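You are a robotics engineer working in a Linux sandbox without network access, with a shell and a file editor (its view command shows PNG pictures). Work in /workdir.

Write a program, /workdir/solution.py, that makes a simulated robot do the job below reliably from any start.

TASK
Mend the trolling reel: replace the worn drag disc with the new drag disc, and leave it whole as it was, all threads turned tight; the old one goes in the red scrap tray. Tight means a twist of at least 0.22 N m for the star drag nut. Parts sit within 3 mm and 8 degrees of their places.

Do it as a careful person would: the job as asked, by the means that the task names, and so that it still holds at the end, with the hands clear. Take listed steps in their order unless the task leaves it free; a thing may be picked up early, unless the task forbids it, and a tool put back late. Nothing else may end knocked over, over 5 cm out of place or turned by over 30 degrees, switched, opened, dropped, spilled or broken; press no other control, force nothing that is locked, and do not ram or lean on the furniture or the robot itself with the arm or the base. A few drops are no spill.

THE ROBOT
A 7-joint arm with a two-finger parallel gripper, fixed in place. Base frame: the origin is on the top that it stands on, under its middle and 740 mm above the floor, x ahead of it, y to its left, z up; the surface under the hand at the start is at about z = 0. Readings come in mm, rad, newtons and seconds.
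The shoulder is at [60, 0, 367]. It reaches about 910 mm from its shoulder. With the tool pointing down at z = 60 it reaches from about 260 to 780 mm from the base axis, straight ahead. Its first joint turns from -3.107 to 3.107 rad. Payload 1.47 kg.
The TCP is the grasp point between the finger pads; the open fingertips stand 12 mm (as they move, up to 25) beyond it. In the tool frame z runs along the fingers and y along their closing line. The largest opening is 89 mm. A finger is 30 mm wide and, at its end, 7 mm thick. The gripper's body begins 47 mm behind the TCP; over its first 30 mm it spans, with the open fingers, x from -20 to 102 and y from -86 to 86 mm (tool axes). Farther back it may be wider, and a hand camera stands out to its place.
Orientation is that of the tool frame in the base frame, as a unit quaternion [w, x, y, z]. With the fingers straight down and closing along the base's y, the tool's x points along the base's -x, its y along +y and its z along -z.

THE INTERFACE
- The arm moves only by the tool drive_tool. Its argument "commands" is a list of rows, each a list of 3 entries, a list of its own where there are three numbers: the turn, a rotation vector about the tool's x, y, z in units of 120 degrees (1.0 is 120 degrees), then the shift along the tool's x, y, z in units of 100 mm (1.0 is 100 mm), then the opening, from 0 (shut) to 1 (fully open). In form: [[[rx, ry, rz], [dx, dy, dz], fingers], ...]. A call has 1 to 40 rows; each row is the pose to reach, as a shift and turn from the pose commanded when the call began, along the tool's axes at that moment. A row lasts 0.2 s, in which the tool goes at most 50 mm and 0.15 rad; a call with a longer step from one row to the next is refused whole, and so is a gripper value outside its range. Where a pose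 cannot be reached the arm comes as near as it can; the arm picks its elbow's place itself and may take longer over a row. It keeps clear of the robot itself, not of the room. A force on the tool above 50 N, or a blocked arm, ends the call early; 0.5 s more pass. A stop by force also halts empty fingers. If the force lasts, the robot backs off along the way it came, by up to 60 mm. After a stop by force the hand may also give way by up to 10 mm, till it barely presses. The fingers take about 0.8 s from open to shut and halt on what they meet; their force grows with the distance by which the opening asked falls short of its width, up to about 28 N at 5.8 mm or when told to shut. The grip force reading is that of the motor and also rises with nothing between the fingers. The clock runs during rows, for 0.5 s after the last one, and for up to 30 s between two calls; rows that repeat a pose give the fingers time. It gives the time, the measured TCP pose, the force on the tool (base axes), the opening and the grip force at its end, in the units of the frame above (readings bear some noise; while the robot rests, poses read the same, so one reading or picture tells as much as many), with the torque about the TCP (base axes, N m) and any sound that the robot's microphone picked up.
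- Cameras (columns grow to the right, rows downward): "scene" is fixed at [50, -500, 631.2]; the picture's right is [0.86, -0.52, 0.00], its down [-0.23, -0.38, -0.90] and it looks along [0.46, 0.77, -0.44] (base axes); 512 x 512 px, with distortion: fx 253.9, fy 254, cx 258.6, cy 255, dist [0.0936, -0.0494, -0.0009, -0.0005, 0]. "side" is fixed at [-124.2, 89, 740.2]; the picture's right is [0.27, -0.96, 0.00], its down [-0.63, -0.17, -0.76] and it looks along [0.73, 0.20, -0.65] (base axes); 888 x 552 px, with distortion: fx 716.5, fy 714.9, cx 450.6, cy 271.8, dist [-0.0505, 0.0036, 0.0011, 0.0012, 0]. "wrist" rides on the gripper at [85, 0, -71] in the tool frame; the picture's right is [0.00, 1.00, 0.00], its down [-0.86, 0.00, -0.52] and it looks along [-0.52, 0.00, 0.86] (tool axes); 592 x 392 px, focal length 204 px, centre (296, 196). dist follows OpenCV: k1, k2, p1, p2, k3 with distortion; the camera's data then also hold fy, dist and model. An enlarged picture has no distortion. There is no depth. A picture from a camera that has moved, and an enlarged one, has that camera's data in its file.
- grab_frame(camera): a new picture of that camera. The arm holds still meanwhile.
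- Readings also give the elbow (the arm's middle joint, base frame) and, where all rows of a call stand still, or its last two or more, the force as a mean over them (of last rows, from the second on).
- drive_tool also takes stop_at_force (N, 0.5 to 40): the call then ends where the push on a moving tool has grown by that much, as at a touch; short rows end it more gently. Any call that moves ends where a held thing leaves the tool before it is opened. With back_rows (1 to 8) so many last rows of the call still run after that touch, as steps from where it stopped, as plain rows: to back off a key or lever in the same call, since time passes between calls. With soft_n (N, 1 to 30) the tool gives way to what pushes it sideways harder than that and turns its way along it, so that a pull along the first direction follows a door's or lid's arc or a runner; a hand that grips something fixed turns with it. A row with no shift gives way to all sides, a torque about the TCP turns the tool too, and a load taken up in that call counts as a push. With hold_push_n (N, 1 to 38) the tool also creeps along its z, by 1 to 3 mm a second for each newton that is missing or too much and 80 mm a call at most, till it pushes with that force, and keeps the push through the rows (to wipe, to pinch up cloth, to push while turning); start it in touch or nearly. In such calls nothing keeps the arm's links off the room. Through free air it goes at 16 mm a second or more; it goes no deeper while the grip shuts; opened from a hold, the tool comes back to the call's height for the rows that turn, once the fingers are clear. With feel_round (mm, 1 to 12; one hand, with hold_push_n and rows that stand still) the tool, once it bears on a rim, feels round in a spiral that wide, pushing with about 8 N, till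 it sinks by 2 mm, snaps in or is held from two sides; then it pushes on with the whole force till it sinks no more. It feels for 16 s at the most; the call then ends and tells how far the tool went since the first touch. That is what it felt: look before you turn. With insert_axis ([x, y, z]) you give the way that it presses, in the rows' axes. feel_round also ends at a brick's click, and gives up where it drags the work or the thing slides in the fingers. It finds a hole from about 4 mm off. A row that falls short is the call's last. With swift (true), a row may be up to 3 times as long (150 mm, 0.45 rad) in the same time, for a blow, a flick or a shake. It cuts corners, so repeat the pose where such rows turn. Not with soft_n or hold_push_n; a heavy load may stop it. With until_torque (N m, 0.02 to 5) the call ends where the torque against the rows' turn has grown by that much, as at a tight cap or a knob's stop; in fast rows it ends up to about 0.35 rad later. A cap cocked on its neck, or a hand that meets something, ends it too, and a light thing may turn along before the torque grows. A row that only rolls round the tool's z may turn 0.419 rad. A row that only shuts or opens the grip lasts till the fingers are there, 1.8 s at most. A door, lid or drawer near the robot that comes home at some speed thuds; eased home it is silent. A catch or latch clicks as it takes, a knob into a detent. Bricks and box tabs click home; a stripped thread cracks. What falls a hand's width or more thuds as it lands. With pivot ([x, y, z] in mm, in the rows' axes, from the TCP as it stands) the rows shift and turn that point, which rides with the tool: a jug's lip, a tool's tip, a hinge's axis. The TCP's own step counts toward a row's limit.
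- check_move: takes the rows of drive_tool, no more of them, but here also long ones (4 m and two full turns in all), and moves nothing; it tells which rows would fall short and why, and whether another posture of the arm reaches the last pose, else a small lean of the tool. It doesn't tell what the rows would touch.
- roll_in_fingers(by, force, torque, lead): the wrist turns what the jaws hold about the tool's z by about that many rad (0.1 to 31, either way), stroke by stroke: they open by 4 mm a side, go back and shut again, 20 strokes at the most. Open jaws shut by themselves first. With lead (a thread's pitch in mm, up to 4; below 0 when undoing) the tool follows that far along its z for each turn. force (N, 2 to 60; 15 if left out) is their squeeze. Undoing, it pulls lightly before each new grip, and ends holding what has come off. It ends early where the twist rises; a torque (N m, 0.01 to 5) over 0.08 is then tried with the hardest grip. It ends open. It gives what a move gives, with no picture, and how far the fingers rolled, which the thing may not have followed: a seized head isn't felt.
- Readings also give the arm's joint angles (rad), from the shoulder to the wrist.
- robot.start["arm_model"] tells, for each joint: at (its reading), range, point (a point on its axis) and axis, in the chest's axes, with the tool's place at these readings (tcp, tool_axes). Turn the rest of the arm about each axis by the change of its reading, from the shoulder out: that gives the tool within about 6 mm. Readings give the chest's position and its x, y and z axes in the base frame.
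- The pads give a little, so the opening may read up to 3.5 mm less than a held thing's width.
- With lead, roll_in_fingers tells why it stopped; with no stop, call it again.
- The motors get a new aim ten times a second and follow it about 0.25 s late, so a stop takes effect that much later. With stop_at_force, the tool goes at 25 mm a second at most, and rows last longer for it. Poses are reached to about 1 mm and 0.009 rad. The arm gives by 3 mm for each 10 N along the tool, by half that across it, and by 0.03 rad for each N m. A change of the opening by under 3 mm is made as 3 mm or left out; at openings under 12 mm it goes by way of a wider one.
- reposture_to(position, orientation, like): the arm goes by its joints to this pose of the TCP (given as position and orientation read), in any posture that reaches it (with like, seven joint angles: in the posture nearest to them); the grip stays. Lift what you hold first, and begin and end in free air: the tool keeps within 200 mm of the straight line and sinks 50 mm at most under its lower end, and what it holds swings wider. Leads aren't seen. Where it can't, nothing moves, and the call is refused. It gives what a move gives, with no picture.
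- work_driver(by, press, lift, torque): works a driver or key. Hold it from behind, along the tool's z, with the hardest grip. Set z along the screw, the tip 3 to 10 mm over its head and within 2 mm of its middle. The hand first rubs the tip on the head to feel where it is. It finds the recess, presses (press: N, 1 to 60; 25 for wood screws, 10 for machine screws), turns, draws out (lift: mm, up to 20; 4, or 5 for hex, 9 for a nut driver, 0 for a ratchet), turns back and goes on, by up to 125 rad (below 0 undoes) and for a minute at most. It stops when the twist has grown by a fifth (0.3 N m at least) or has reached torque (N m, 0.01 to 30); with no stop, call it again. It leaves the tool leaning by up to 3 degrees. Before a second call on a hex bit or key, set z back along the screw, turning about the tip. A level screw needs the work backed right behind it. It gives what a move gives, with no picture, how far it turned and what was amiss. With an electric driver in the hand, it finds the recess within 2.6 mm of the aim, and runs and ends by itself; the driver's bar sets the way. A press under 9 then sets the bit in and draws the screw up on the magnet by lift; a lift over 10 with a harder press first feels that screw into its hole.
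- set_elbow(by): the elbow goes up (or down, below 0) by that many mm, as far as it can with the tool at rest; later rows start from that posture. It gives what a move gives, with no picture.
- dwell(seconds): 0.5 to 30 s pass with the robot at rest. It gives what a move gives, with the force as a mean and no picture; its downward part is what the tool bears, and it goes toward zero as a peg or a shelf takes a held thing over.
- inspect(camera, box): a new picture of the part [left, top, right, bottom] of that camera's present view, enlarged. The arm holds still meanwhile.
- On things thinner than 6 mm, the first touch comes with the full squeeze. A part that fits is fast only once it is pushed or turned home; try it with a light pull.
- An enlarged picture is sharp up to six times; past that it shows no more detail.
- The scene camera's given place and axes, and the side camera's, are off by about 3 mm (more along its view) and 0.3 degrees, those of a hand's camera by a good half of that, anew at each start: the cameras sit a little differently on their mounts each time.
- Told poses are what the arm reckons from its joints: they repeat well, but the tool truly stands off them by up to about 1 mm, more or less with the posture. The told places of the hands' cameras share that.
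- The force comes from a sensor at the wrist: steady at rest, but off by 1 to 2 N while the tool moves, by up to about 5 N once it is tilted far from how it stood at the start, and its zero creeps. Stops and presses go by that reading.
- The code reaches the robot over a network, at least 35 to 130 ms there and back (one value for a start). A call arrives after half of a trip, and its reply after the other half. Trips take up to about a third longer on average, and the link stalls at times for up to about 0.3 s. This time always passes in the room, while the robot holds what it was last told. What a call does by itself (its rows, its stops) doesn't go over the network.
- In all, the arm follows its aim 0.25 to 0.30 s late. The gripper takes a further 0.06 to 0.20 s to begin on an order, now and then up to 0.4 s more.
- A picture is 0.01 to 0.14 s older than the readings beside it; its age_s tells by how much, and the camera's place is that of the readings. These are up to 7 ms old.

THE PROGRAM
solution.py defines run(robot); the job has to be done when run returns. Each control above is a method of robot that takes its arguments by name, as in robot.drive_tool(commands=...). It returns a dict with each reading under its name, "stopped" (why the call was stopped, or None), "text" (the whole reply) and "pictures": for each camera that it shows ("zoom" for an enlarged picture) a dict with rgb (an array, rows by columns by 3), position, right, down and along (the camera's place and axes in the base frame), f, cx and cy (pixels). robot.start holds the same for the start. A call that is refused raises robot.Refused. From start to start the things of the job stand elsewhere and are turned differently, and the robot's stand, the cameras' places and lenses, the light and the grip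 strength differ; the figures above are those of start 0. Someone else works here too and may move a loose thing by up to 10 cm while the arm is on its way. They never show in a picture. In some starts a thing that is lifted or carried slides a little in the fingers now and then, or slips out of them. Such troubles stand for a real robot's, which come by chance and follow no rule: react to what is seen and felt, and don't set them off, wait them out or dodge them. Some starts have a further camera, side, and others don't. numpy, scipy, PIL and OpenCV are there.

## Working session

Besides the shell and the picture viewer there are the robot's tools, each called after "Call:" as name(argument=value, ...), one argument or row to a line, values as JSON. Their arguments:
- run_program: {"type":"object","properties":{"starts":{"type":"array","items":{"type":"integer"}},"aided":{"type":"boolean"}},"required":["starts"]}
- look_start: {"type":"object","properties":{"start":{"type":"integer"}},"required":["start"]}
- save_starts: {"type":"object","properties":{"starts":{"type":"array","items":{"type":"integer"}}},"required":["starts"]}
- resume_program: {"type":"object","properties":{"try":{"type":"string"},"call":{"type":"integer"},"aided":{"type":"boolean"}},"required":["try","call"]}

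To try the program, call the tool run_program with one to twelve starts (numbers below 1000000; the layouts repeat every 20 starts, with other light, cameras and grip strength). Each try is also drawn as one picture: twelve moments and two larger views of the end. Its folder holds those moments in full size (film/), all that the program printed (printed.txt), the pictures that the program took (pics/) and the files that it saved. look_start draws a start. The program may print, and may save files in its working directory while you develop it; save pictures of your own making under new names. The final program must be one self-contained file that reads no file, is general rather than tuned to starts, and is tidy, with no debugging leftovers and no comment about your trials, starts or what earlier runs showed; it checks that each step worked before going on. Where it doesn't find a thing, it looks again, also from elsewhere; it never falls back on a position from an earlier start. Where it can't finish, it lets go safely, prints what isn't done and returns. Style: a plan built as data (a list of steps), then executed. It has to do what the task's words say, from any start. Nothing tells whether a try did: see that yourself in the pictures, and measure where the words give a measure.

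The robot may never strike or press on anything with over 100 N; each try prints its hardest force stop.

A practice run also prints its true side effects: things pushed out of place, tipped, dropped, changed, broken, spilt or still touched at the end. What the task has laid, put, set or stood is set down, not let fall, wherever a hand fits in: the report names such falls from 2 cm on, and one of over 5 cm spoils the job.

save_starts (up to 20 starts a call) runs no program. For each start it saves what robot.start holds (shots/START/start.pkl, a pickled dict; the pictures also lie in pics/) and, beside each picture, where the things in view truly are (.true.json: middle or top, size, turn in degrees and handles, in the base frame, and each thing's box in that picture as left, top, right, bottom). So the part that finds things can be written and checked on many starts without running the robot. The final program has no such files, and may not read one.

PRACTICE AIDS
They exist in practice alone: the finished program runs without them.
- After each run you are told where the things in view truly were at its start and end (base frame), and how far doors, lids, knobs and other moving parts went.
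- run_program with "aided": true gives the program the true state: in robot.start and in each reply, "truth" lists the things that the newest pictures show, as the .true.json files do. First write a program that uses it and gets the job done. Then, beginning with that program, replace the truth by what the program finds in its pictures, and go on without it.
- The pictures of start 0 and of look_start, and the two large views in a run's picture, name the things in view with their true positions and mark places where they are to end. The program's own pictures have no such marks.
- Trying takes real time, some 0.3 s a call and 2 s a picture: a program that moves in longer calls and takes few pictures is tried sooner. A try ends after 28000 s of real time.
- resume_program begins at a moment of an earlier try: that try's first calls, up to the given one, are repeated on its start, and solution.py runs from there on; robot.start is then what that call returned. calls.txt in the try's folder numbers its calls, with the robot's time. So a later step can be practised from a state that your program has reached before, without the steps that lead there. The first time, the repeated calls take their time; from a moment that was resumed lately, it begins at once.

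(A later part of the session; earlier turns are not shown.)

```bash
cd /workdir && cat src/40_job.py
```

```text
# ---------------------------------------------------------------- the job


class Trouble(Exception):
    """A step did not come off as it should; it may be tried again."""


@dataclass
class Place:
    xy: np.ndarray
    foot: float                # height of the part's underside
    turn: float = 0.0          # direction of its spokes or knobs, or of its top if it lies on its side
    on_spindle: bool = False
    fast: bool = False         # screwed or pushed on
    fallen: bool = False       # it may have rolled, and need not lie level
    posture: int = UPRIGHT


@dataclass
class Hold:
    part: Part
    middle: np.ndarray         # of the part, in the tool frame
    lean: float = 0.0          # of the hand when the part stands upright
    turn: float = 0.0          # the part's, less the hand's heading
    width: float = 0.0
    square: bool = True        # known well enough to be put on a peg

    def pose(self, xy, foot, heading):
        """Where the TCP is when the part stands so."""
        return at(xy, foot + self.part.height / 2) - attitude(heading, self.lean) @ self.middle


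def hand_points(opening):
    """The corners of the hand that come nearest to things, in the tool frame."""
    side = [(x, y, z) for x in (-15, 15) for y, z in ((opening / 2 + 7, 23), (opening / 2 + 30, -15), (86, -47))]
    side += [(60, 25, -47), (102, 25, -47), (130, 25, -71), (-38, 38, -90), (-47, 47, -170), (-47, 47, -280)]
    return np.array([(x, sign * y, z) for x, y, z in side for sign in (-1, 1)], float)


class Job:
    def __init__(self, robot):
        self.robot, self.arm = robot, Arm(robot)
        self.camera_shift = np.zeros(3)  # the hand camera's true place less its told one, in the tool frame
        self.spindle = self.knob_line = self.bench = self.stand = self.tray = None
        self.places = {}
        self.hold = None
        self.misses = []                 # headings at which the fingers missed the part in hand
        self.nut_turns = 0.0             # how far the nut is undone

    # ---- moving

    @property
    def cruise(self):
        """The TCP's height at which the hand and its load pass over the reel."""
        return CLEAR_HEIGHT + max(20.0, self.hold.middle[2] + self.hold.part.height / 2 if self.hold else 0.0)

    @property
    def held_foot(self):
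        """The middle of the held part's underside."""
        return self.arm.position + self.arm.axes @ self.hold.middle - (0, 0, self.hold.part.height / 2)

    def go(self, position, heading, lean=0.0):
        """Up, across and down to a pose."""
        arm, height = self.arm, max(self.cruise, position[2])
        stops = [(at(arm.aim, height), None, None)] if arm.aim[2] < height - 3 else []
        stops += [(at(position, height), heading, lean)] + [(position, heading, lean)] * bool(position[2] < height)
        arrived = arm.travel(*stops)
        self.check_hold()
        if not arrived:
            raise Trouble("the arm did not get where it was sent")

    def check_hold(self):
        """Notice if the held part has shifted in the fingers, and raise if it has left them."""
        hold, arm = self.hold, self.arm
        if not hold:
            return
        if arm.reading["stopped"] or abs(arm.width - hold.width) > 2.5:
            arm.grip(0)
        if arm.width < 12:
            self.lose_hold()
            raise Trouble(f"the {hold.part.name} slipped out of the fingers")
        hold.square &= abs(arm.width - hold.width) < 2.5

    def lose_hold(self):
        part, xy = self.hold.part, self.held_foot[:2]
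        self.hold = None
        if not self.places[part].fast:
            over_spindle = distance(xy, self.spindle) < 6
            self.note(part, self.seat(part) if over_spindle else Place(xy, 0.0, self.places[part].turn, fallen=True))

    def crowding(self, tcp, heading, lean, opening, but=None):
        """A cost for how near the hand in this pose comes to things, and for straining the arm."""
        axes = attitude(heading, lean)
        room = self.bench.room(tcp + hand_points(opening) @ axes.T, but)
        wrist = distance(tcp - 250 * axes[:, 2], SHOULDER)
        return (np.sum(np.maximum(25 - room, 0) ** 2) + 0.05 * np.sum(np.maximum(90 - room, 0) ** 2) * bool(lean)
                + 60 * wrap(heading - bearing(tcp)) ** 2 + (max(wrist - 620, 0) + max(300 - wrist, 0)) ** 2)

    def meets_spindle(self, tcp, heading, lean):
        """Whether the spindle's tip would be inside the hand's body."""
        x, y, z = (at(self.spindle, SPINDLE_TOP) - tcp) @ attitude(heading, lean)
        return z < -40 and (-30 if z > -70 else -55) < x < 135 and abs(y) < 95

    def best_way(self, holds, xy, foot, headings=None):
        """The hold and heading that leave the hand most room at this place, within the arm's reach."""
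        def cost(way):
            hold, heading = way
            missed = sum(abs(wrap(heading - miss, np.pi)) < 0.3 for miss in self.misses)
            return 2000 * missed + 500 * (hold is not holds[0]) + self.crowding(
                hold.pose(xy, foot, heading), heading, hold.lean, hold.part.width + JAW_PLAY, hold.part.name)

        ahead = bearing(xy)
        turns = np.radians(np.arange(-120, 121, 15)) if headings is None else wrap(np.asarray(headings) - ahead)
        for hold, heading in sorted(((hold, ahead + turn) for hold in holds for turn in turns if abs(turn) < MAX_ROLL),
                                    key=cost):
            tcp = hold.pose(xy, foot, heading)
            if not self.meets_spindle(tcp, heading, hold.lean) and (
                    not hold.lean or self.arm.can_reach(tcp, heading, hold.lean)):
                return hold, heading
        raise Trouble(f"the {holds[0].part.name} is out of reach")

    def heading_at_reel(self, hold, preferred):
        """A leaning hand comes from the open side; an upright one has its jaws clear of the spool's knobs."""
        if hold.lean:
            return self.best_way([hold], self.spindle, hold.part.seat)[1]
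        heading = preferred + wrap(self.knob_line - preferred, np.pi)
        return heading if abs(wrap(heading - bearing(self.spindle))) < MAX_ROLL else heading + np.pi

    # ---- looking

    def hand_view(self):
        picture = self.robot.grab_frame(camera="wrist")["pictures"]["wrist"]
        return View(picture, hand=True, shift=self.arm.axes @ self.camera_shift)

    def close_up(self, view, point):
        """An enlarged picture around a point in the hand camera's present view."""
        u, v = np.clip(view.pixels(point), 40, np.array(view.rgb.shape[1::-1]) - 40).astype(int).tolist()
        picture = self.robot.inspect(camera="wrist", box=[u - 40, v - 40, u + 40, v + 40])["pictures"]["zoom"]
        return View(picture, shift=self.arm.axes @ self.camera_shift)

    def fixed_views(self):
        names = [name for name in self.robot.start["pictures"] if name != "wrist"]
        return [View(self.robot.grab_frame(camera=name)["pictures"][name]) for name in names]

    def look(self, xy, height, beyond, turns=(0.0, 0.5, -0.5, 1.0, -1.0, 1.6, -1.6)):
        """A picture from above xy, with the camera this far beyond it, from the roomiest of these sides."""
        def pose(turn):
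            heading = bearing(xy) + turn
            return at(xy - (CAMERA_OUT - beyond) * unit(heading), height), heading

        self.go(*min(map(pose, turns), key=lambda way: self.crowding(*way, 0.0, MAX_OPENING)))
        return self.hand_view()

    def outlooks(self, around):
        """Pictures of the table around a place, from ever more sides and from ever farther."""
        def within_reach(xy):
            return SHOULDER + unit(bearing(xy)) * np.clip(distance(xy, SHOULDER), 300, 620)

        for height in (270.0, SURVEY_HEIGHT):
            for turn in (0.0, THIRD, -THIRD):
                if height == SURVEY_HEIGHT or self.bench.headroom(around)[0] > 100:
                    yield self.look(within_reach(around), height, CAMERA_OUT, [turn])
        for xy in circles(around, 0, 200, 5)[:, 0, :2]:
            yield self.look(within_reach(xy), SURVEY_HEIGHT, CAMERA_OUT, [0.0])

    def find_reel(self):
        arm = self.arm
        views = [View(picture, hand=name == "wrist") for name, picture in self.robot.start["pictures"].items()]
        for ahead in (None, 0.7, 1.4, 0.0, -0.7, -1.4):
            if ahead is not None:
                self.go(at(SHOULDER + 420 * unit(ahead), SURVEY_HEIGHT), ahead)
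                views = [self.hand_view()] + self.fixed_views()
            score, xy = max((spot_reel(view) for view in views), key=lambda spot: spot[0])
            if score > 0.5:
                self.spindle = xy
                break
        else:
            raise Trouble("the reel is not to be seen")
        roll = np.clip(arm.heading - bearing(arm.position), -2.0, 2.0)
        arm.set_jaws(MAX_OPENING)
        self.go(at(xy, SURVEY_HEIGHT), bearing(xy) + roll)
        self.go(at(xy, SURVEY_HEIGHT), bearing(xy))
        arm.tuck_elbow()

    def map_bench(self):
        """Map the free table, and note where the tray and the new disc are."""
        views = []
        for turn in (0.0, THIRD, -THIRD):
            self.go(at(self.spindle, SURVEY_HEIGHT), bearing(self.spindle) + turn)
            views.append(self.hand_view())
        views += self.fixed_views()
        self.bench = Bench(views, self.spindle)
        score, stand = max((spot_stand(view, self.spindle, 400) for view in views), key=lambda spot: spot[0])
        tray = next(filter(None, (spot_tray(view, self.spindle) for view in views)), None)
        further = self.outlooks(self.spindle)
        while score < 0.55 or not tray:
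            view = next(further, None)
            if not view:
                raise Trouble("the new disc or the tray is not to be seen")
            score, stand = max((score, stand), spot_stand(view, self.spindle, 400), key=lambda spot: spot[0])
            tray = tray or spot_tray(view, self.spindle)
        self.note(NEW_DISC, Place(stand, STAND_SEAT))
        self.note_tray(tray)

    def measure_reel(self):
        """Views of the cap from three sides give the spindle's place and the hand camera's error."""
        self.camera_shift = np.zeros(3)
        views, axes = [], []
        for turn in (-THIRD, 0.0, THIRD):
            views.append(self.look(self.spindle, 250.0, 20.0, [turn]))
            axes.append(self.arm.axes)
        radius, foot, top = CAP.rim
        seen = np.concatenate([centre_on(view, self.spindle, 20, radius, CAP.seat + foot, CAP.seat + top)
                               for view in views])
        terms = np.vstack([np.hstack([np.eye(2), -tool[:2, :2]]) for tool in axes])
        fit = np.linalg.lstsq(terms, seen, rcond=None)[0]
        if np.abs(terms @ fit - seen).max() > 1.0:
            raise Trouble("the views of the cap do not agree")
        self.spindle, self.camera_shift = fit[:2], at(fit[2:], 0)
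        for view, tool in zip(views, axes):
            view.origin += tool @ self.camera_shift
        line = np.angle(sum(knobs(view, self.spindle, SPOOL.seat + SPOOL.height) for view in views)) / 2
        self.knob_line = bearing(self.spindle) + wrap(line - bearing(self.spindle), np.pi)
        star = np.angle(sum(spokes(view, self.spindle, NUT.seat + NUT.height) for view in views)) / 6
        self.bench.things.update(bowl=(self.spindle, 57.0, 34.0), spindle=(self.spindle, 5.0, SPINDLE_TOP))
        for part in (SLEEVE, RING, SPOOL, WORN_DISC):
            self.note(part, self.seat(part))
        for part in (CAP, NUT):
            self.note(part, Place(self.spindle, part.seat, star, on_spindle=True, fast=True))

    def seat(self, part):
        """Where the part rests when it is put on the spindle."""
        turn = self.places[part].turn if part is NUT else self.knob_line
        return Place(self.spindle, part.seat + part.loose, turn, on_spindle=True)

    def note(self, part, place):
        self.places[part] = place
        self.bench.things[part.name] = (place.xy, part.radius, place.foot + part.height)
        if part is NEW_DISC and place.foot == STAND_SEAT:
            self.stand = place.xy

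    def note_tray(self, tray):
        self.tray = tray
        self.bench.things["tray"] = (tray[0], max(TRAY_SIZE) / 2, TRAY_RIM)

    def spot(self, view, part, around, reach):
        """(likeness, Place) of what looks most like a loose part in this picture; a likeness of 1 is enough."""
        left, best = self.places[part], (0.0, None)
        if left.foot == STAND_SEAT:
            score, xy = spot_stand(view, around, reach + 20)
            return 2 * score, Place(xy, STAND_SEAT)
        levels = [(0.0, np.inf)] + [(BASE_TOP, BASE_RADIUS)] * left.fallen
        levels += [(SPOOL.seat + SPOOL.face, SPOOL.radius)] * (left.fallen and self.places[SPOOL].on_spindle)
        for foot, radius in levels:
            places, scores, ways = part_scores(view, part, around, reach, foot)
            out = distance(places, self.spindle)
            scores *= (out < radius) & (self.bench.room(np.insert(places, 2, foot + 24, axis=1), part.name) > 5)
            scores *= (ways[:, 0] != LYING) | (out > BASE_RADIUS)  # the brackets look like a sleeve on its side
            for other, place in self.places.items():
                scores *= other is part or distance(places, place.xy) > 12
            if scores.max() > best[0]:
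                posture, turn = ways[scores.argmax()]
                best = scores.max(), Place(places[scores.argmax()], foot, turn, fallen=left.fallen, posture=posture)
        return best

    def guesses(self, part):
        """Places where a loose part may be: where it was left, then where pictures show its like."""
        left = self.places[part]
        yield left.xy
        for count, view in enumerate(self.outlooks(left.xy)):
            score, place = self.spot(view, part, left.xy, 160 + 30 * count)
            if score > 0.8:
                yield place.xy

    def find(self, part):
        """Note exactly where and how a loose part stands."""
        self.arm.set_jaws(MAX_OPENING)
        for count, guess in enumerate(self.guesses(part)):
            aside = 60.0 * (count % 3 == 2)  # out of a glare
            view = self.look(guess, self.cruise, max(15.0, part.radius - 15) + aside)
            score, place = self.spot(view, part, guess, 30)
            if score > 1:
                break
        else:
            raise Trouble(f"the {part.name} is not to be seen")
        if part is CAP:
            face = at(place.xy, place.foot + part.face)
            on_side = cap_on_side(self.close_up(view, face), place.xy, face[2])
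            if on_side:
                (place.xy, place.turn), place.posture = on_side, LYING
        if place.posture != LYING:
            radius, foot, top = part.rim
            place.xy = centre_on(view, place.xy, 12 if part is SPOOL else 3, radius, place.foot + foot, place.foot + top)
        if part is NUT:
            place.turn = np.angle(spokes(view, place.xy, place.foot + part.height)) / 6
        if part is SPOOL:
            place.turn = np.angle(knobs(view, place.xy, place.foot + part.height)) / 2
            place.turn += np.pi * (abs(wrap(place.turn - self.places[part].turn)) > np.pi / 2)
        place.fallen |= place.posture != UPRIGHT
        self.note(part, place)

    def find_tray(self):
        """Note where the tray is now; gives the picture that shows it."""
        for view in chain([self.look(self.tray[0], 210.0, 60.0)], self.outlooks(self.tray[0])):
            tray = spot_tray(view, self.spindle)
            if tray:
                self.note_tray(tray)
                return view
        raise Trouble("the tray is not to be seen")

    def lies_in_tray(self, part):
        view = self.find_tray()
        return part_scores(view, part, self.tray[0], 32, TRAY_FLOOR)[1].max() > 1

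    # ---- taking

    def way_to_take(self, part):
        """The hold and heading for a part as it stands; one that is to be tipped goes in the pads' corner."""
        place = self.places[part]
        if part in DISCS and place.foot > 0 and not place.fallen:
            holds = [Hold(part, np.array(DISC_HOLD), DISC_LEAN)]
        else:
            holds = [Hold(part, np.array([x, 0, part.depth]), square=not (x or place.fallen))
                     for x in ((0, -7, 7) if place.posture == UPRIGHT else (-10,))]
        if place.on_spindle and part is not NUT:
            return holds[0], self.heading_at_reel(holds[0], self.knob_line)
        headings = place.turn + np.arange(part.sides) * 2 * np.pi / part.sides if part.sides else None
        if place.posture == LYING:
            towards_top = part is CAP and abs(wrap(place.turn - bearing(place.xy))) < MAX_ROLL
            headings = [place.turn] if towards_top else [place.turn, place.turn + np.pi]
        return self.best_way(holds[:1] if place.on_spindle else holds, place.xy, place.foot, headings)

    def pick(self, part):
        """Shut the fingers on the part; beside a fallen one they first feel for what it lies on."""
        arm = self.arm
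        if self.hold:
            return
        if not self.places[part].on_spindle:
            self.find(part)
        place = self.places[part]
        hold, heading = self.way_to_take(part)
        pose = hold.pose(place.xy, place.foot, heading)
        deeper = (min(place.foot, BASE_TOP) + 6) * place.fallen
        arm.set_jaws(part.width + JAW_PLAY)
        self.go(at(pose, self.cruise if place.on_spindle or place.fallen else pose[2] + 28), heading, hold.lean)
        if not arm.slide(pose - (0, 0, deeper), 4, gently=deeper + 5 + 15 * place.fallen):
            hold.square &= arm.position[2] < pose[2] + 3
            arm.rise(1.5, 10)
        arm.grip(0)
        if abs(arm.width - part.width) > (6 if place.fallen else 3):
            self.misses.append(heading)
            if len(self.misses) > 1 and not place.fast:
                self.note(part, Place(place.xy, 0.0, place.turn, fallen=True))
            raise Trouble(f"the fingers shut on {arm.width:.0f} mm, not on the {part.name}")
        hold.turn, hold.width = place.turn - heading, arm.width
        self.hold, self.misses = hold, []

    def square_up(self, part):
        """Set a part that is held askew down and take it afresh; a disc goes by way of its stand."""
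        for _ in range(7):
            if self.places[part].fast or self.hold.square and (self.hold.lean or part not in DISCS):
                return
            self.lift(part)
            if self.hold.square:
                self.lower_onto(self.stand, STAND_TOP, STAND_SEAT, self.best_way([self.hold], self.stand, STAND_SEAT)[1])
                self.let_go(Place(self.stand, STAND_SEAT))
            else:
                self.park(part)
            self.pick(part)
        raise Trouble(f"the {part.name} does not sit squarely in the fingers")

    def comes_away(self, pull):
        """Pull on the held part; if it stays, go back."""
        start = self.arm.aim
        free = self.arm.rise(6, pull, gently=6)
        self.check_hold()
        if not free:
            self.arm.follow([(start, self.arm.aim_axes)] * 2)
        return free

    def pull_off(self, part):
        if self.places[part].fast:
            self.arm.rise(22, 40, gently=22)
            self.places[part].fast = "heard: pop" not in self.arm.reading["text"]
            self.check_hold()
            if self.held_foot[2] < part.seat + 15:
                raise Trouble(f"the {part.name} does not come off")
            self.places[part].fast = False

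    def regrip_nut(self, way):
        """Open, roll back for a half-turn stroke this way (1 undoes), and shut on the spokes again.

        Gives the twist that the sensor read while the jaws were open.
        """
        arm, place = self.arm, self.places[NUT]
        start = bearing(self.spindle) - way * np.pi / 2
        arm.grip(NUT.width + JAW_PLAY)
        arm.roll(start + wrap(place.turn - start, np.pi / 3) - arm.heading)
        pose = self.hold.pose(self.spindle, place.foot, arm.heading)
        if np.linalg.norm(pose - arm.position) > 1.5:
            arm.trust_reading()
            arm.follow([(pose, attitude(arm.heading))] * 2)
        slack = arm.twist
        arm.grip(0)
        if abs(arm.width - NUT.width) > 3:
            self.hold = None
            raise Trouble("the fingers lost the nut's spokes")
        self.hold.width = arm.width
        return slack

    def turn_nut(self, by, **options):
        """Turn the held nut along its thread; tells whether it went all the way."""
        arm, before = self.arm, self.arm.heading
        done = arm.roll(by, PITCH * by / (2 * np.pi), **options)
        self.nut_turns += (arm.heading - before) / (2 * np.pi)
        self.places[NUT].turn = arm.heading
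        self.places[NUT].foot = NUT.seat + PITCH * np.clip(self.nut_turns, 0, THREAD_TURNS)
        return done

    def unscrew(self, part):
        while self.places[part].fast:
            self.regrip_nut(1)
            if not self.turn_nut(np.pi) or self.nut_turns > 2 * THREAD_TURNS:
                raise Trouble("the nut does not come undone")
            if self.nut_turns > THREAD_TURNS - 0.7 and self.comes_away(4):
                self.places[part].fast = False

    def lift(self, part):
        """Draw a loose part straight up, off the spindle or whatever it lies on."""
        arm, place = self.arm, self.places[part]
        if place.fast:
            return
        rise = self.cruise - arm.aim[2] if place.on_spindle or place.fallen else 15.0
        clear = rise < 1 or arm.aim[2] > self.cruise - 3 or arm.rise(rise, 10)
        self.check_hold()
        if not clear:
            place.fast = place.on_spindle and part.loose > 0
            raise Trouble(f"the {part.name} sticks")
        self.bench.things.pop(part.name, None)

    # ---- putting

    def let_go(self, place, play=JAW_PLAY):
        part, self.hold = self.hold.part, None
        self.arm.grip(part.width + play)
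        self.note(part, place)
        self.arm.travel((at(self.arm.aim, self.cruise), None, None))

    def parking_place(self, part):
        """The nearest bit of bare table with room for the part and for the hand."""
        points = grid(self.spindle, 300, 8.0).reshape(-1, 3)
        headroom, way = self.bench.headroom(points), distance(points, self.spindle)
        lacks = [max(60, part.radius + 45) - self.bench.room(points, but=part.name), 125 - headroom,
                 165 + part.radius - way, way - 300, 330 - distance(points, (0, 0)), distance(points, SHOULDER) - 660]
        cost = way + 20 * np.maximum(lacks, 0).sum(0) + 0.8 * np.maximum(200 - headroom, 0)
        return points[np.argmin(cost), :2]

    def park(self, part):
        """Set the held part down on free table; one that is not upright is tipped onto its next side."""
        hold, xy, tipped = self.hold, self.parking_place(part), self.places[part].posture != UPRIGHT
        way, heading = self.best_way([replace(hold, lean=TIP_LEAN) if tipped else hold], xy, 0.0)
        if tipped:
            self.go(at(xy, self.cruise), heading)
        self.go(way.pose(xy, 30.0, heading), heading, way.lean)
        touched = not self.arm.slide(way.pose(xy, -20.0, heading), 3, gently=28)
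        self.check_hold()
        if not touched or self.held_foot[2] > (10 if hold.square else 25):
            self.bench.things[f"unknown {len(self.bench.things)}"] = (xy, 20.0, 25.0)
            raise Trouble("the table is not clear there")
        self.let_go(Place(xy, 0.0, heading + hold.turn))
        if tipped:
            self.go(self.arm.aim, heading)

    def scrap(self, part):
        """Lower the disc into the tray with the hand upright, and look that it lies there."""
        arm = self.arm
        if not self.hold and self.lies_in_tray(part):
            return
        self.pick(part)
        self.lift(part)
        self.find_tray()
        xy, length = self.tray
        heading = bearing(xy) + wrap(length + np.pi / 2 - bearing(xy), np.pi)
        pose = at(xy, TRAY_FLOOR) - attitude(heading) @ self.hold.middle
        self.go(pose + (0, 0, 45), heading)
        touched = not arm.slide(pose - (0, 0, 4), 3, gently=26)
        self.check_hold()
        if not touched or arm.position[2] > pose[2] + 22:
            raise Trouble("the tray's floor was not felt")
        self.let_go(Place(xy, TRAY_FLOOR, fallen=True), play=10)
        if not self.lies_in_tray(part):
            raise Trouble(f"the {part.name} does not lie in the tray")

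    def lower_onto(self, xy, top, seat, heading):
        """Lower the held part down a peg to its seat, feeling for the hole wherever it catches."""
        arm, hold, before = self.arm, self.hold, np.inf
        self.go(hold.pose(xy, top + 13, heading), heading, hold.lean)
        for _ in range(4):
            touched = hold.square and not arm.rise(seat - 9 - self.held_foot[2], 4, gently=15)
            self.check_hold()
            proud = self.held_foot[2] - seat
            if not touched or distance(self.held_foot, xy) > 5:
                break
            if proud < 3 or before - 1 < proud < 7.5:
                return
            before = proud
            arm.feel_for_hole()
            self.check_hold()
            arm.rise(2, 10)
        hold.square = False
        raise Trouble(f"the {hold.part.name} does not go down its peg")

    def thread_on(self, part):
        if self.places[part].fast:
            return
        place, snaps = self.seat(part), self.arm.snaps
        self.lower_onto(self.spindle, SPINDLE_TOP, place.foot,
                        self.heading_at_reel(self.hold, self.knob_line - self.hold.turn))
        place.turn, place.fast = self.arm.heading + self.hold.turn, part is CAP and self.arm.snaps > snaps
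        self.note(part, place)

    def leave(self, part):
        self.let_go(self.places[part])

    def screw_on(self, part):
        """Start the nut on its thread and run it down till it seats."""
        arm, place = self.arm, self.places[part]
        for _ in range(4):
            if place.fast:
                break
            self.nut_turns, place.foot = THREAD_TURNS, part.seat + part.loose
            self.regrip_nut(-1)
            arm.follow([(arm.aim - (0, 0, 1.0), arm.aim_axes)])
            self.turn_nut(-np.pi, until_torque=0.15)
            arm.follow([(arm.aim + (0, 0, 1.0), arm.aim_axes)])
            place.fast = not self.comes_away(4)
            if not place.fast:
                arm.rise(-12, 3, gently=12)
        if not place.fast:
            self.hold.square = False
            raise Trouble("the nut does not take its thread")
        while self.nut_turns > -3:
            self.regrip_nut(-1)
            if not self.turn_nut(-np.pi, until_torque=0.15):
                break
        if abs(self.nut_turns) > 1.5:
            raise Trouble(f"the nut stopped {self.nut_turns:.1f} turns from its seat")

    def tighten(self, part):
        """Turn on in small steps till the twist, read at rest, is enough twice running."""
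        slack, twists = self.regrip_nut(-1), [0.0]
        while min(twists[-2:]) < TIGHT:
            if len(twists) > 25:
                raise Trouble("the nut does not come tight")
            self.turn_nut(-0.04)
            twists.append(self.arm.twist - slack)

    def push_home(self, part):
        """Press the cap on with the shut fingertips; it is fast only once it has snapped."""
        arm, place = self.arm, self.places[part]
        if place.fast:
            return
        top = at(self.spindle, place.foot + part.height + fingertip(0))
        arm.set_jaws(0)
        self.go(top + (0, 0, 12), arm.heading)
        slack = arm.force
        place.fast = not arm.slide(top - (0, 0, 4), 3, gently=16) and arm.press_till_snap(42, slack)
        arm.travel((top + (0, 0, 12), None, None))
        if not place.fast:
            raise Trouble(f"the {part.name} did not snap on")

    # ---- ending

    def withdraw(self):
        self.go(at(self.arm.aim, 300.0), self.arm.heading)

    def recover(self):
        """After trouble: keep hold of a part only if it comes up freely, and rise clear."""
        arm = self.arm

        def rises():
            return arm.aim[2] > self.cruise - 3 or arm.rise(self.cruise - arm.aim[2], 15)

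        if self.hold and (self.places[self.hold.part].fast or not rises()):
            self.lose_hold()
        if not self.hold:
            if arm.jaws == 0:
                arm.grip(arm.width + JAW_PLAY)
            rises()

    def give_up(self):
        """Set down what is held and move clear."""
        for _ in range(3):
            with suppress(Trouble, self.robot.Refused):
                if self.hold:
                    self.park(self.hold.part)
                self.withdraw()
                return
            self.recover()
```

```bash
cd /workdir && cat src/50_plan.py; cat build.sh dev.py tumble.py drops.py res.py cfg.py lg.sh ev.sh
```

```text
# ---------------------------------------------------------------- the plan

TRIES = 7
SET_ASIDE = (Job.lift, Job.park)
PUT_ON = (Job.pick, Job.square_up, Job.lift, Job.thread_on)

# (what is to be done, the part that it concerns, the actions that do it)
PLAN = [
    ("find the reel", None, (Job.find_reel,)),
    ("find the tray, the new disc and free table", None, (Job.map_bench,)),
    ("measure the reel", None, (Job.measure_reel,)),
    ("take off the cap", CAP, (Job.pick, Job.pull_off, *SET_ASIDE)),
    ("take off the nut", NUT, (Job.pick, Job.unscrew, *SET_ASIDE)),
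    ("take off the sleeve", SLEEVE, (Job.pick, *SET_ASIDE)),
    ("take off the pressure ring", RING, (Job.pick, *SET_ASIDE)),
    ("take off the spool", SPOOL, (Job.pick, *SET_ASIDE)),
    ("take off the worn disc", WORN_DISC, (Job.pick, Job.lift)),
    ("put the worn disc in the tray", WORN_DISC, (Job.scrap,)),
    ("fit the new disc", NEW_DISC, (*PUT_ON, Job.leave)),
    ("fit the spool", SPOOL, (*PUT_ON, Job.leave)),
    ("fit the pressure ring", RING, (*PUT_ON, Job.leave)),
    ("fit the sleeve", SLEEVE, (*PUT_ON, Job.leave)),
    ("screw the nut tight", NUT, (*PUT_ON, Job.screw_on, Job.tighten, Job.leave)),
    ("push on the cap", CAP, (*PUT_ON, Job.leave, Job.push_home)),
    ("move the hand clear", None, (Job.withdraw,)),
]


def carry_out(job, title, part, actions):
    """Do one step, trying again after trouble; tells whether it is done."""
    for _ in range(TRIES):
        try:
            for action in actions:
                action(job, part) if part else action(job)
            return True
        except (Trouble, job.robot.Refused) as trouble:
            print(f"{title}: {trouble}")
            job.recover()
    return False


def run(robot):
    job = Job(robot)
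    for index, step in enumerate(PLAN):
        if not carry_out(job, *step):
            job.give_up()
            print("Not done:", "; ".join(title for title, *_ in PLAN[index:]))
            return
    print("The reel is mended.")
#!/bin/bash
cd /workdir; cat src/[0-9]*.py "$@" > solution.py


# ======== development hooks
_log = open("log.txt", "w")
_STD = ('clock', 'position', 'orientation', 'wrist_force', 'ft_torque', 'width', 'grip_force', 'joint angles', 'elbow', 'chest', 'joints allow', 'mean force')
def _w(*a):
    print(*a, file=_log, flush=True)
class _Spy:
    def __init__(s, robot):
        s._r = robot; s.start = robot.start; s.Refused = robot.Refused; s.n = 0; s.pics = 0
    def __getattr__(s, name):
        f = getattr(s._r, name)
        def call(**k):
            try:
                o = f(**k)
            except s.Refused as e:
                _w("   REFUSED", name, e); raise
            s.n += 1
            opts = {a: (round(b, 2) if isinstance(b, float) else b) for a, b in k.items() if a not in ("commands", "insert_axis", "position", "orientation", "like")}
            line = "%4d %s%s %s" % (s.n, name[:5], len(k["commands"]) if "commands" in k else "", " ".join("%s=%s" % (a[:7], b) for a, b in opts.items()))
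            if "position" in o:
                line += " t%.0f p%s F%s Tz%.2f w%.1f j3,7 %.1f %.1f" % (o["clock"], o["position"], o["wrist_force"], o["ft_torque"][2], o["width"], o["joint angles"][2], o["joint angles"][6])
            if name in ("grab_frame", "inspect"):
                line += " | " + "; ".join("%s %s y%.0f t%.0f" % (t["name"].split()[-1] if "disc" not in t["name"] else t["name"][:4], [int(x) for x in t["centre"]], t["yaw"], t["tilt"]) for t in o.get("truth", []) if "centre" in t and t["name"] != "leaflet")
                if "truth" in o:
                    import json
                    json.dump(o["truth"], open("truth_%03d.json" % s.n, "w"))
            else:
                extra = [l[:230] for l in o["text"].split("\n") if not l.startswith(_STD)]
                if extra: line += " | " + " / ".join(extra)
            _w(line.replace(", ", ","))
            return o
        return call
def _traced(name):
    f = getattr(Job, name)
    def g(self, *a, **k):
        r = f(self, *a, **k)
        if name == "find": _w("   FOUND", a[0].name, self.places[a[0]].xy.round(1), "foot", self.places[a[0]].foot, "turn %.0f" % np.degrees(self.places[a[0]].turn), "posture", self.places[a[0]].posture)
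        if name == "spot": _w("   SPOT", a[1].name, "%.2f" % r[0], r[1] and r[1].xy is not None and (np.round(r[1].xy), r[1].foot, r[1].posture))
        if name == "lies_in_tray": _w("   INTRAY", r)
        if name == "find_tray": _w("   TRAY", self.tray[0].round(1), "%.0f" % np.degrees(self.tray[1]))
        if name == "best_way": _w("   HEADING %.0f (bearing %.0f)" % (np.degrees(r[1]), np.degrees(bearing(a[1]))), r[0].middle)
        return r
    setattr(Job, name, g)
for _n in ("find", "find_tray", "best_way", "spot", "lies_in_tray"): _traced(_n)
DROPS = {}
INHAND = False
_dropped = {}
_step = [None]
_go = Job.go
def _go2(self, position, heading, lean=0.0):
    arm = self.arm
    if self.hold and distance(arm.aim, position) > 100 and _step[0] not in _dropped and DROPS:
        rng = np.random.default_rng(int(abs(self.spindle[0] * 1e4)) + self.robot.n)
        _dropped[_step[0]] = 1
        if rng.random() < DROPS.get(self.hold.part.name.split()[-1], 0):
            height = max(self.cruise, position[2])
            stops = [(at(arm.aim, height), None, None)] if arm.aim[2] < height - 3 else []
            stops += [(at(position, height), heading, lean)] + [(position, heading, lean)] * bool(position[2] < height)
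            poses = arm.route(stops, 40.0)[:34]
            way = np.cumsum([0] + [np.linalg.norm(a[0] - b[0]) for a, b in zip(poses, poses[1:])])
            k = max(int(np.searchsorted(way, rng.random() * way[-1])) - 2, 0)
            rows = [arm.row(*p) for p in poses[:k + 3]]
            for r in rows[k:]: r[2] = (self.hold.part.width + 12) / MAX_OPENING
            _w("   DROP", self.hold.part.name, "at", poses[min(k + 2, len(poses) - 1)][0].round(), "spindle", self.spindle.round())
            arm.drive(rows); arm.trust_reading(); arm.grip(0)
            self.check_hold()
    _go(self, position, heading, lean)
    if self.hold and "truth" in self.robot.start and INHAND:
        o = self.robot.grab_frame(camera="wrist")
        for t in o["truth"]:
            if t["name"] == self.hold.part.name:
                _w("   INHAND", t["name"], (self.arm.axes.T @ (np.array(t["centre"]) - self.arm.position) - self.hold.middle).round(1), "tilt", t["tilt"])
Job.go = _go2
_carry = carry_out
def carry_out(job, title, part, actions):
    _w("==", title)
    import pickle
    _step[0] = title
    state = {k: v for k, v in job.__dict__.items() if k not in ("robot", "arm", "bench", "places", "hold")}
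    state["places"] = {p.name: dict(q.__dict__) for p, q in job.places.items()}
    state["bench"] = job.bench and job.bench.__dict__
    state["armstate"] = (job.arm.aim, job.arm.aim_axes, job.arm.jaws)
    if part is not None and not job.hold: pickle.dump(state, open("state_%03d.pkl" % job.robot.n, "wb"))
    ok = _carry(job, title, part, actions)
    if title.startswith("measure"): _w("   spindle", job.spindle.round(2), "shift", job.camera_shift.round(2), "knobs %.1f" % np.degrees(job.knob_line))
    if part is NUT: _w("   nut_turns %.2f" % job.nut_turns)
    return ok
_recover = Job.recover
def _rec(self):
    import sys
    _w("!! TROUBLE", sys.exc_info()[1])
    self.robot.grab_frame(camera="wrist")
    _recover(self)
Job.recover = _rec
_run = run
def run(robot):
    _run(_Spy(robot))

_park = Job.park
_tumbled = set()
def _park2(self, part):
    if part in (CAP, SLEEVE) and part not in _tumbled:
        _tumbled.add(part); arm = self.arm
        xy = self.parking_place(part)
        rng = np.random.default_rng(int(abs(self.spindle[0] * 1e4)) + self.robot.n)
        way, heading = self.best_way([replace(self.hold, lean=-1.15)], xy, 0.0)
        self.go(at(xy, self.cruise), heading)
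        self.go(at(xy, rng.uniform(45, 75)), heading, -1.15)
        arm.grip(part.width + 12); _w("   DROP", part.name, xy.round())
        arm.travel((at(xy, self.cruise), None, None)); arm.travel((at(xy, self.cruise), None, 0.0)); arm.grip(0)
        self.check_hold()
    _park(self, part)
Job.park = _park2
for _i, _s in enumerate(PLAN): PLAN[_i] = (_s[0], _s[1], tuple(_park2 if a is _park else a for a in _s[2]))
PLAN[:] = [s for s in PLAN if s[1] in (None, CAP, NUT, SLEEVE)]
DROPS.update(ring=0.7, disc=0.6, nut=0.5, sleeve=0.5, cap=0.3, spool=0.3)


def run(robot):
    import pickle, glob, re
    r = _Spy(robot)
    best = None
    for d in RESUME:
        calls = {int(l.split()[0]): float(l.split()[1]) for l in open("/workdir/runs/%s/calls.txt" % d) if l.split()[0].isdigit()}
        for f in glob.glob("/workdir/runs/%s/state_*.pkl" % d):
            st = pickle.load(open(f, "rb"))
            e = np.linalg.norm(st["armstate"][0] - np.array(robot.start["position"])) + abs(calls[int(f[-7:-4])] - robot.start["clock"])
            if best is None or e < best[0]: best = (e, f, st, d)
    e, f, st, d = best
    n = int(f[-7:-4]); title = None; last = 0
    for l in open("/workdir/runs/%s/log.txt" % d):
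        m = re.match(r"\s*(\d+) ", l)
        if m: last = int(m.group(1))
        if l.startswith("== ") and last == n: title = l[3:].strip()
    _w("resumed", f, round(e, 1), title)
    job = Job(r)
    parts = {p.name: p for p in (CAP, NUT, SLEEVE, RING, SPOOL, WORN_DISC, NEW_DISC)}
    job.places = {parts[k]: Place(**v) for k, v in st.pop("places").items()}
    job.bench = Bench.__new__(Bench); job.bench.__dict__.update(st.pop("bench"))
    job.arm.aim, job.arm.aim_axes, job.arm.jaws = st.pop("armstate")
    job.__dict__.update(st)
    plan = PLAN[[t for t, *_ in PLAN].index(title):][:STEPS]
    for step in plan:
        if not carry_out(job, *step):
            job.give_up(); print("Not done:", step[0]); return
    job.withdraw()
    print("done")
RESUME = ["024_start%d" % k for k in range(40, 52)]
STEPS = 20
#!/bin/bash
# lg.sh run from to [width]
awk -v a="$2" -v b="$3" 'index($0,"== " a)==1{p=1} b!=""&&index($0,"== " b)==1{p=0} p' /workdir/runs/$1/log.txt | sed -e 's/stop_at=/sf=/; s/ j3,7 .*[0-9] |/ |/; s/ j3,7 .*//; s/drive/d/; s/grab_ camera=/pic /' -e "s/the commanded pose now lies on the row's line.*/[line]/" -e 's/the commanded pose is now the measured one/[meas]/; s/stopped in row/stop/; s/the force on the tool changed by as much as was asked/force/; s/the torque grew by the amount asked/torque/' | cut -c1-${4:-200}
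#!/bin/bash
# events only
./lg.sh "$1" "$2" "$3" 400 | grep -E "^==|DROP|SPOT|FOUND|!!|INTRAY|HEADING|50 N|blocked" | sed 's/^ *//; s/(bearing/(b/; s/drag //; s/TROUBLE the //' | cut -c1-${4:-110}
```

```bash
cd /workdir && ls runs | tail -20; ./ev.sh 033_start74 "take off the cap" "" | head -120
```

```text
028_start46
029_start50
030_start46
031_start50
032_start52
032_start53
032_start54
032_start55
032_start56
032_start57
032_start58
032_start59
032_start60
032_start62
033_start61
033_start63
033_start64
033_start66
033_start70
033_start74
== take off the cap
HEADING -16 (b -61) [ 0.   0.  19.5]
DROP spindle cap [ 291. -411.]
!! spindle cap slipped out of the fingers
SPOT spindle cap 0.06 (array([ 311., -398.]), 0.0, np.float64(0.0))
SPOT spindle cap 1.87 (array([ 237., -345.]), 0.0, np.float64(0.0))
SPOT spindle cap 1.52 (array([ 238., -344.]), 0.0, np.float64(0.0))
FOUND spindle cap [ 238.2 -344.8] foot 0.0 turn 233 posture 1
HEADING -127 (b -63) [-10.    0.   19.5]
HEADING -16 (b -61) [-10.    0.   19.5]
== take off the nut
HEADING -45 (b -40) [ 0.   0.  18.5]
HEADING -61 (b -61) [ 0.   0.  18.5]
== take off the sleeve
HEADING 9 (b -51) [ 0.   0.  20.3]
DROP spacer sleeve [ 267. -259.]
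!! spacer sleeve slipped out of the fingers
SPOT spacer sleeve 0.07 (array([ 261., -236.]), 0.0, np.float64(1.0))
SPOT spacer sleeve 1.78 (array([ 180., -247.]), 0.0, np.float64(1.0))
SPOT spacer sleeve 1.58 (array([ 182., -245.]), 0.0, np.float64(1.0))
FOUND spacer sleeve [ 182.3 -244.9] foot 0.0 turn 15 posture 1.0
HEADING 15 (b -63) [-10.    0.   20.3]
HEADING 9 (b -51) [-10.    0.   20.3]
== fit the sleeve
SPOT spacer sleeve 2.06 (array([ 259., -260.]), 0.0, np.float64(0.0))
FOUND spacer sleeve [ 259.3 -259.5] foot 0.0 turn 0 posture 0.0
HEADING -52 (b -52) [ 0.   0.  20.3]
== screw the nut tight
SPOT star nut 3.62 (array([ 251., -348.]), 0.0, np.float64(0.0))
FOUND star nut [ 251.2 -347.5] foot 0.0 turn -1 posture 0.0
HEADING -61 (b -61) [ 0.   0.  18.5]
== push on the cap
SPOT spindle cap 2.26 (array([ 290., -411.]), 0.0, np.float64(0.0))
FOUND spindle cap [ 290.5 -410.3] foot 0.0 turn 75 posture 1
HEADING -105 (b -61) [-10.    0.   19.5]
HEADING -16 (b -61) [-10.    0.   19.5]
SPOT spindle cap 3.00 (array([ 285., -409.]), 0.0, np.float64(2.0))
FOUND spindle cap [ 285.  -408.1] foot 0.0 turn 0 posture 2.0
HEADING -61 (b -61) [-10.    0.   19.5]
HEADING -16 (b -61) [-10.    0.   19.5]
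SPOT spindle cap 1.40 (array([ 284., -411.]), 0.0, np.float64(0.0))
FOUND spindle cap [ 285.2 -409.2] foot 0.0 turn 262 posture 1
HEADING -98 (b -61) [-10.    0.   19.5]
HEADING -16 (b -61) [-10.    0.   19.5]
SPOT spindle cap 2.22 (array([ 291., -411.]), 0.0, np.float64(0.0))
FOUND spindle cap [ 291.1 -410.4] foot 0.0 turn 75 posture 1
HEADING -105 (b -61) [-10.    0.   19.5]
HEADING -16 (b -61) [-10.    0.   19.5]
SPOT spindle cap 3.02 (array([ 286., -408.]), 0.0, np.float64(2.0))
FOUND spindle cap [ 285.7 -407.6] foot 0.0 turn 0 posture 2.0
HEADING -61 (b -61) [-10.    0.   19.5]
HEADING -16 (b -61) [-10.    0.   19.5]
SPOT spindle cap 1.43 (array([ 283., -409.]), 0.0, np.float64(0.0))
FOUND spindle cap [ 284.  -408.3] foot 0.0 turn 260 posture 1
HEADING -100 (b -61) [-10.    0.   19.5]
HEADING -16 (b -61) [-10.    0.   19.5]
SPOT spindle cap 2.17 (array([ 290., -411.]), 0.0, np.float64(0.0))
FOUND spindle cap [ 290.4 -410.2] foot 0.0 turn 75 posture 1
HEADING -105 (b -61) [-10.    0.   19.5]
HEADING -16 (b -61) [-10.    0.   19.5]
SPOT spindle cap 2.92 (array([ 286., -409.]), 0.0, np.float64(2.0))
FOUND spindle cap [ 285.3 -408.8] foot 0.0 turn 0 posture 2.0
HEADING -61 (b -61) [-10.    0.   19.5]
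!! spindle cap does not sit squarely in the fingers
HEADING -16 (b -61) [-10.    0.   19.5]
SPOT spindle cap 1.43 (array([ 279., -413.]), 0.0, np.float64(0.0))
FOUND spindle cap [ 280.4 -412.2] foot 0.0 turn 262 posture 1
HEADING -98 (b -62) [-10.    0.   19.5]
HEADING -16 (b -61) [-10.    0.   19.5]
SPOT spindle cap 2.12 (array([ 290., -411.]), 0.0, np.float64(0.0))
FOUND spindle cap [ 290.  -409.7] foot 0.0 turn 74 posture 1
HEADING -106 (b -61) [-10.    0.   19.5]
HEADING -16 (b -61) [-10.    0.   19.5]
SPOT spindle cap 2.99 (array([ 286., -409.]), 0.0, np.float64(2.0))
FOUND spindle cap [ 285.9 -408.6] foot 0.0 turn 0 posture 2.0
HEADING -61 (b -61) [-10.    0.   19.5]
HEADING -16 (b -61) [-10.    0.   19.5]
SPOT spindle cap 1.48 (array([ 283., -409.]), 0.0, np.float64(0.0))
FOUND spindle cap [ 284. -408.] foot 0.0 turn 258 posture 1
HEADING -102 (b -61) [-10.    0.   19.5]
HEADING -16 (b -61) [-10.    0.   19.5]
SPOT spindle cap 2.17 (array([ 290., -412.]), 0.0, np.float64(0.0))
FOUND spindle cap [ 290.4 -411.1] foot 0.0 turn 75 posture 1
HEADING -105 (b -61) [-10.    0.   19.5]
HEADING -16 (b -61) [-10.    0.   19.5]
SPOT spindle cap 2.91 (array([ 285., -409.]), 0.0, np.float64(2.0))
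FOUND spindle cap [ 284.4 -408.2] foot 0.0 turn 0 posture 2.0
HEADING -61 (b -61) [-10.    0.   19.5]
HEADING -16 (b -61) [-10.    0.   19.5]
!! spindle cap slipped out of the fingers
SPOT spindle cap 0.06 (array([ 310., -399.]), 0.0, np.float64(0.0))
SPOT spindle cap 2.11 (array([ 398., -459.]), 0.0, np.float64(2.0))
SPOT spindle cap 2.44 (array([ 398., -459.]), 0.0, np.float64(2.0))
FOUND spindle cap [ 399.5 -462.9] foot 0.0 turn 282 posture 1
HEADING -78 (b -54) [-10.    0.   19.5]
!! fingers shut on 0 mm, not on the spindle cap
SPOT spindle cap 2.59 (array([ 398., -459.]), 0.0, np.float64(2.0))
FOUND spindle cap [ 399.4 -462.7] foot 0.0 turn 281 posture 1
HEADING -79 (b -54) [-10.    0.   19.5]
!! fingers shut on 0 mm, not on the spindle cap
SPOT spindle cap 2.65 (array([ 398., -459.]), 0.0, np.float64(2.0))
FOUND spindle cap [ 398.6 -458.8] foot 0.0 turn 0 posture 2.0
HEADING -174 (b -54) [-10.    0.   19.5]
!! fingers shut on 0 mm, not on the spindle cap
SPOT spindle cap 2.75 (array([ 399., -460.]), 0.0, np.float64(2.0))
FOUND spindle cap [ 398.7 -459.4] foot 0.0 turn 0 posture 2.0
HEADING -144 (b -54) [-10.    0.   19.5]
HEADING -16 (b -61) [-10.    0.   19.5]
SPOT spindle cap 1.34 (array([ 275., -426.]), 0.0, np.float64(0.0))
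FOUND spindle cap [ 275.5 -424.7] foot 0.0 turn 272 posture 1
HEADING -88 (b -63) [-10.    0.   19.5]
HEADING -16 (b -61) [-10.    0.   19.5]
SPOT spindle cap 1.26 (array([ 318., -424.]), 0.0, np.float64(0.0))
FOUND spindle cap [ 319.5 -422.9] foot 0.0 turn -38 posture 1
HEADING -38 (b -58) [-10.    0.   19.5]
HEADING -16 (b -61) [-10.    0.   19.5]
SPOT spindle cap 0.16 (array([ 309., -389.]), 0.0, np.float64(0.0))
SPOT spindle cap 1.24 (array([ 221., -417.]), 0.0, np.float64(0.0))
SPOT spindle cap 1.57 (array([ 221., -417.]), 0.0, np.float64(0.0))
FOUND spindle cap [ 221.4 -416. ] foot 0.0 turn 9 posture 1
```

```bash
cd /workdir && ./ev.sh 033_start61 "take off the cap" "fit the sleeve" | head -100; echo ------; ./ev.sh 033_start64 "take off the cap" "" | head -80
```

```text
== take off the cap
HEADING 126 (b 21) [ 0.   0.  19.5]
DROP spindle cap [427. 142.]
!! spindle cap slipped out of the fingers
SPOT spindle cap 0.05 (array([450., 128.]), 0.0, np.float64(0.0))
SPOT spindle cap 1.51 (array([523.,  56.]), 0.0, np.float64(0.0))
SPOT spindle cap 2.11 (array([523.,  58.]), 0.0, np.float64(0.0))
FOUND spindle cap [522.2  58.3] foot 0.0 turn 117 posture 1
HEADING 117 (b 7) [-10.    0.   19.5]
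HEADING 126 (b 21) [-10.    0.   19.5]
!! spindle cap slipped out of the fingers
SPOT spindle cap 0.06 (array([442., 124.]), 0.0, np.float64(0.0))
SPOT spindle cap 1.53 (array([377., 190.]), 18.0, np.float64(0.0))
SPOT spindle cap 1.40 (array([370., 191.]), 18.0, np.float64(0.0))
FOUND spindle cap [370.7 191.9] foot 18.0 turn 302 posture 1
HEADING -58 (b 32) [-10.    0.   19.5]
HEADING 111 (b 21) [-10.    0.   19.5]
== take off the nut
HEADING -0 (b 47) [ 0.   0.  18.5]
HEADING 19 (b 19) [ 0.   0.  18.5]
== take off the sleeve
HEADING 109 (b 19) [ 0.   0.  20.3]
DROP spacer sleeve [499. 150.]
!! spacer sleeve slipped out of the fingers
SPOT spacer sleeve 0.07 (array([511., 158.]), 0.0, np.float64(1.0))
SPOT spacer sleeve 1.73 (array([541.,  51.]), 0.0, np.float64(0.0))
SPOT spacer sleeve 1.97 (array([540.,  51.]), 0.0, np.float64(0.0))
FOUND spacer sleeve [540.6  50.8] foot 0.0 turn 0 posture 0.0
HEADING 6 (b 6) [ 0.   0.  20.3]
!! spacer sleeve slipped out of the fingers
SPOT spacer sleeve 1.76 (array([517.,  54.]), 0.0, np.float64(1.0))
FOUND spacer sleeve [516.9  53.8] foot 0.0 turn 135 posture 1.0
HEADING -45 (b 7) [-10.    0.   20.3]
HEADING 109 (b 19) [-10.    0.   20.3]
------
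== take off the cap
HEADING 66 (b 6) [ 0.   0.  19.5]
DROP spindle cap [426.  41.]
!! spindle cap slipped out of the fingers
SPOT spindle cap 0.03 (array([425.,  28.]), 0.0, np.float64(0.0))
SPOT spindle cap 2.43 (array([430., -15.]), 0.0, np.float64(0.0))
SPOT spindle cap 2.00 (array([428., -15.]), 0.0, np.float64(0.0))
FOUND spindle cap [428.2 -14.8] foot 0.0 turn 109 posture 1
HEADING 109 (b -2) [-10.    0.   19.5]
HEADING 66 (b 6) [-10.    0.   19.5]
!! spindle cap slipped out of the fingers
SPOT spindle cap 0.05 (array([417.,   9.]), 0.0, np.float64(0.0))
SPOT spindle cap 1.84 (array([432., -78.]), 0.0, np.float64(0.0))
SPOT spindle cap 1.79 (array([431., -80.]), 0.0, np.float64(0.0))
FOUND spindle cap [431.5 -80.3] foot 0.0 turn 30 posture 1
HEADING 30 (b -12) [-10.    0.   19.5]
HEADING 66 (b 6) [-10.    0.   19.5]
== take off the nut
HEADING 60 (b 34) [ 0.   0.  18.5]
HEADING 0 (b 0) [ 0.   0.  18.5]
== take off the sleeve
HEADING 101 (b 26) [ 0.   0.  20.3]
DROP spacer sleeve [506. 217.]
!! spacer sleeve slipped out of the fingers
SPOT spacer sleeve 0.19 (array([489., 193.]), 0.0, np.float64(0.0))
SPOT spacer sleeve 1.60 (array([486., 181.]), 0.0, np.float64(1.0))
SPOT spacer sleeve 1.69 (array([485., 180.]), 0.0, np.float64(1.0))
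FOUND spacer sleeve [485.2 180.1] foot 0.0 turn 165 posture 1.0
HEADING -15 (b 23) [-10.    0.   20.3]
HEADING 101 (b 26) [-10.    0.   20.3]
!! spacer sleeve slipped out of the fingers
SPOT spacer sleeve 0.08 (array([533., 208.]), 0.0, np.float64(1.0))
SPOT spacer sleeve 2.10 (array([514., 171.]), 0.0, np.float64(0.0))
SPOT spacer sleeve 2.08 (array([513., 170.]), 0.0, np.float64(0.0))
FOUND spacer sleeve [512.9 170.1] foot 0.0 turn 0 posture 0.0
HEADING 81 (b 21) [ 0.   0.  20.3]
HEADING 26 (b 26) [ 0.   0.  20.3]
== fit the sleeve
SPOT spacer sleeve 2.02 (array([507., 217.]), 0.0, np.float64(0.0))
FOUND spacer sleeve [506.8 216.2] foot 0.0 turn 0 posture 0.0
HEADING 26 (b 26) [ 0.   0.  20.3]
== screw the nut tight
SPOT star nut 3.47 (array([362.,   1.]), 0.0, np.float64(0.0))
FOUND star nut [362.    0.9] foot 0.0 turn 2 posture 0.0
HEADING 2 (b 0) [ 0.   0.  18.5]
!! fingers shut on 0 mm, not on the star nut
```

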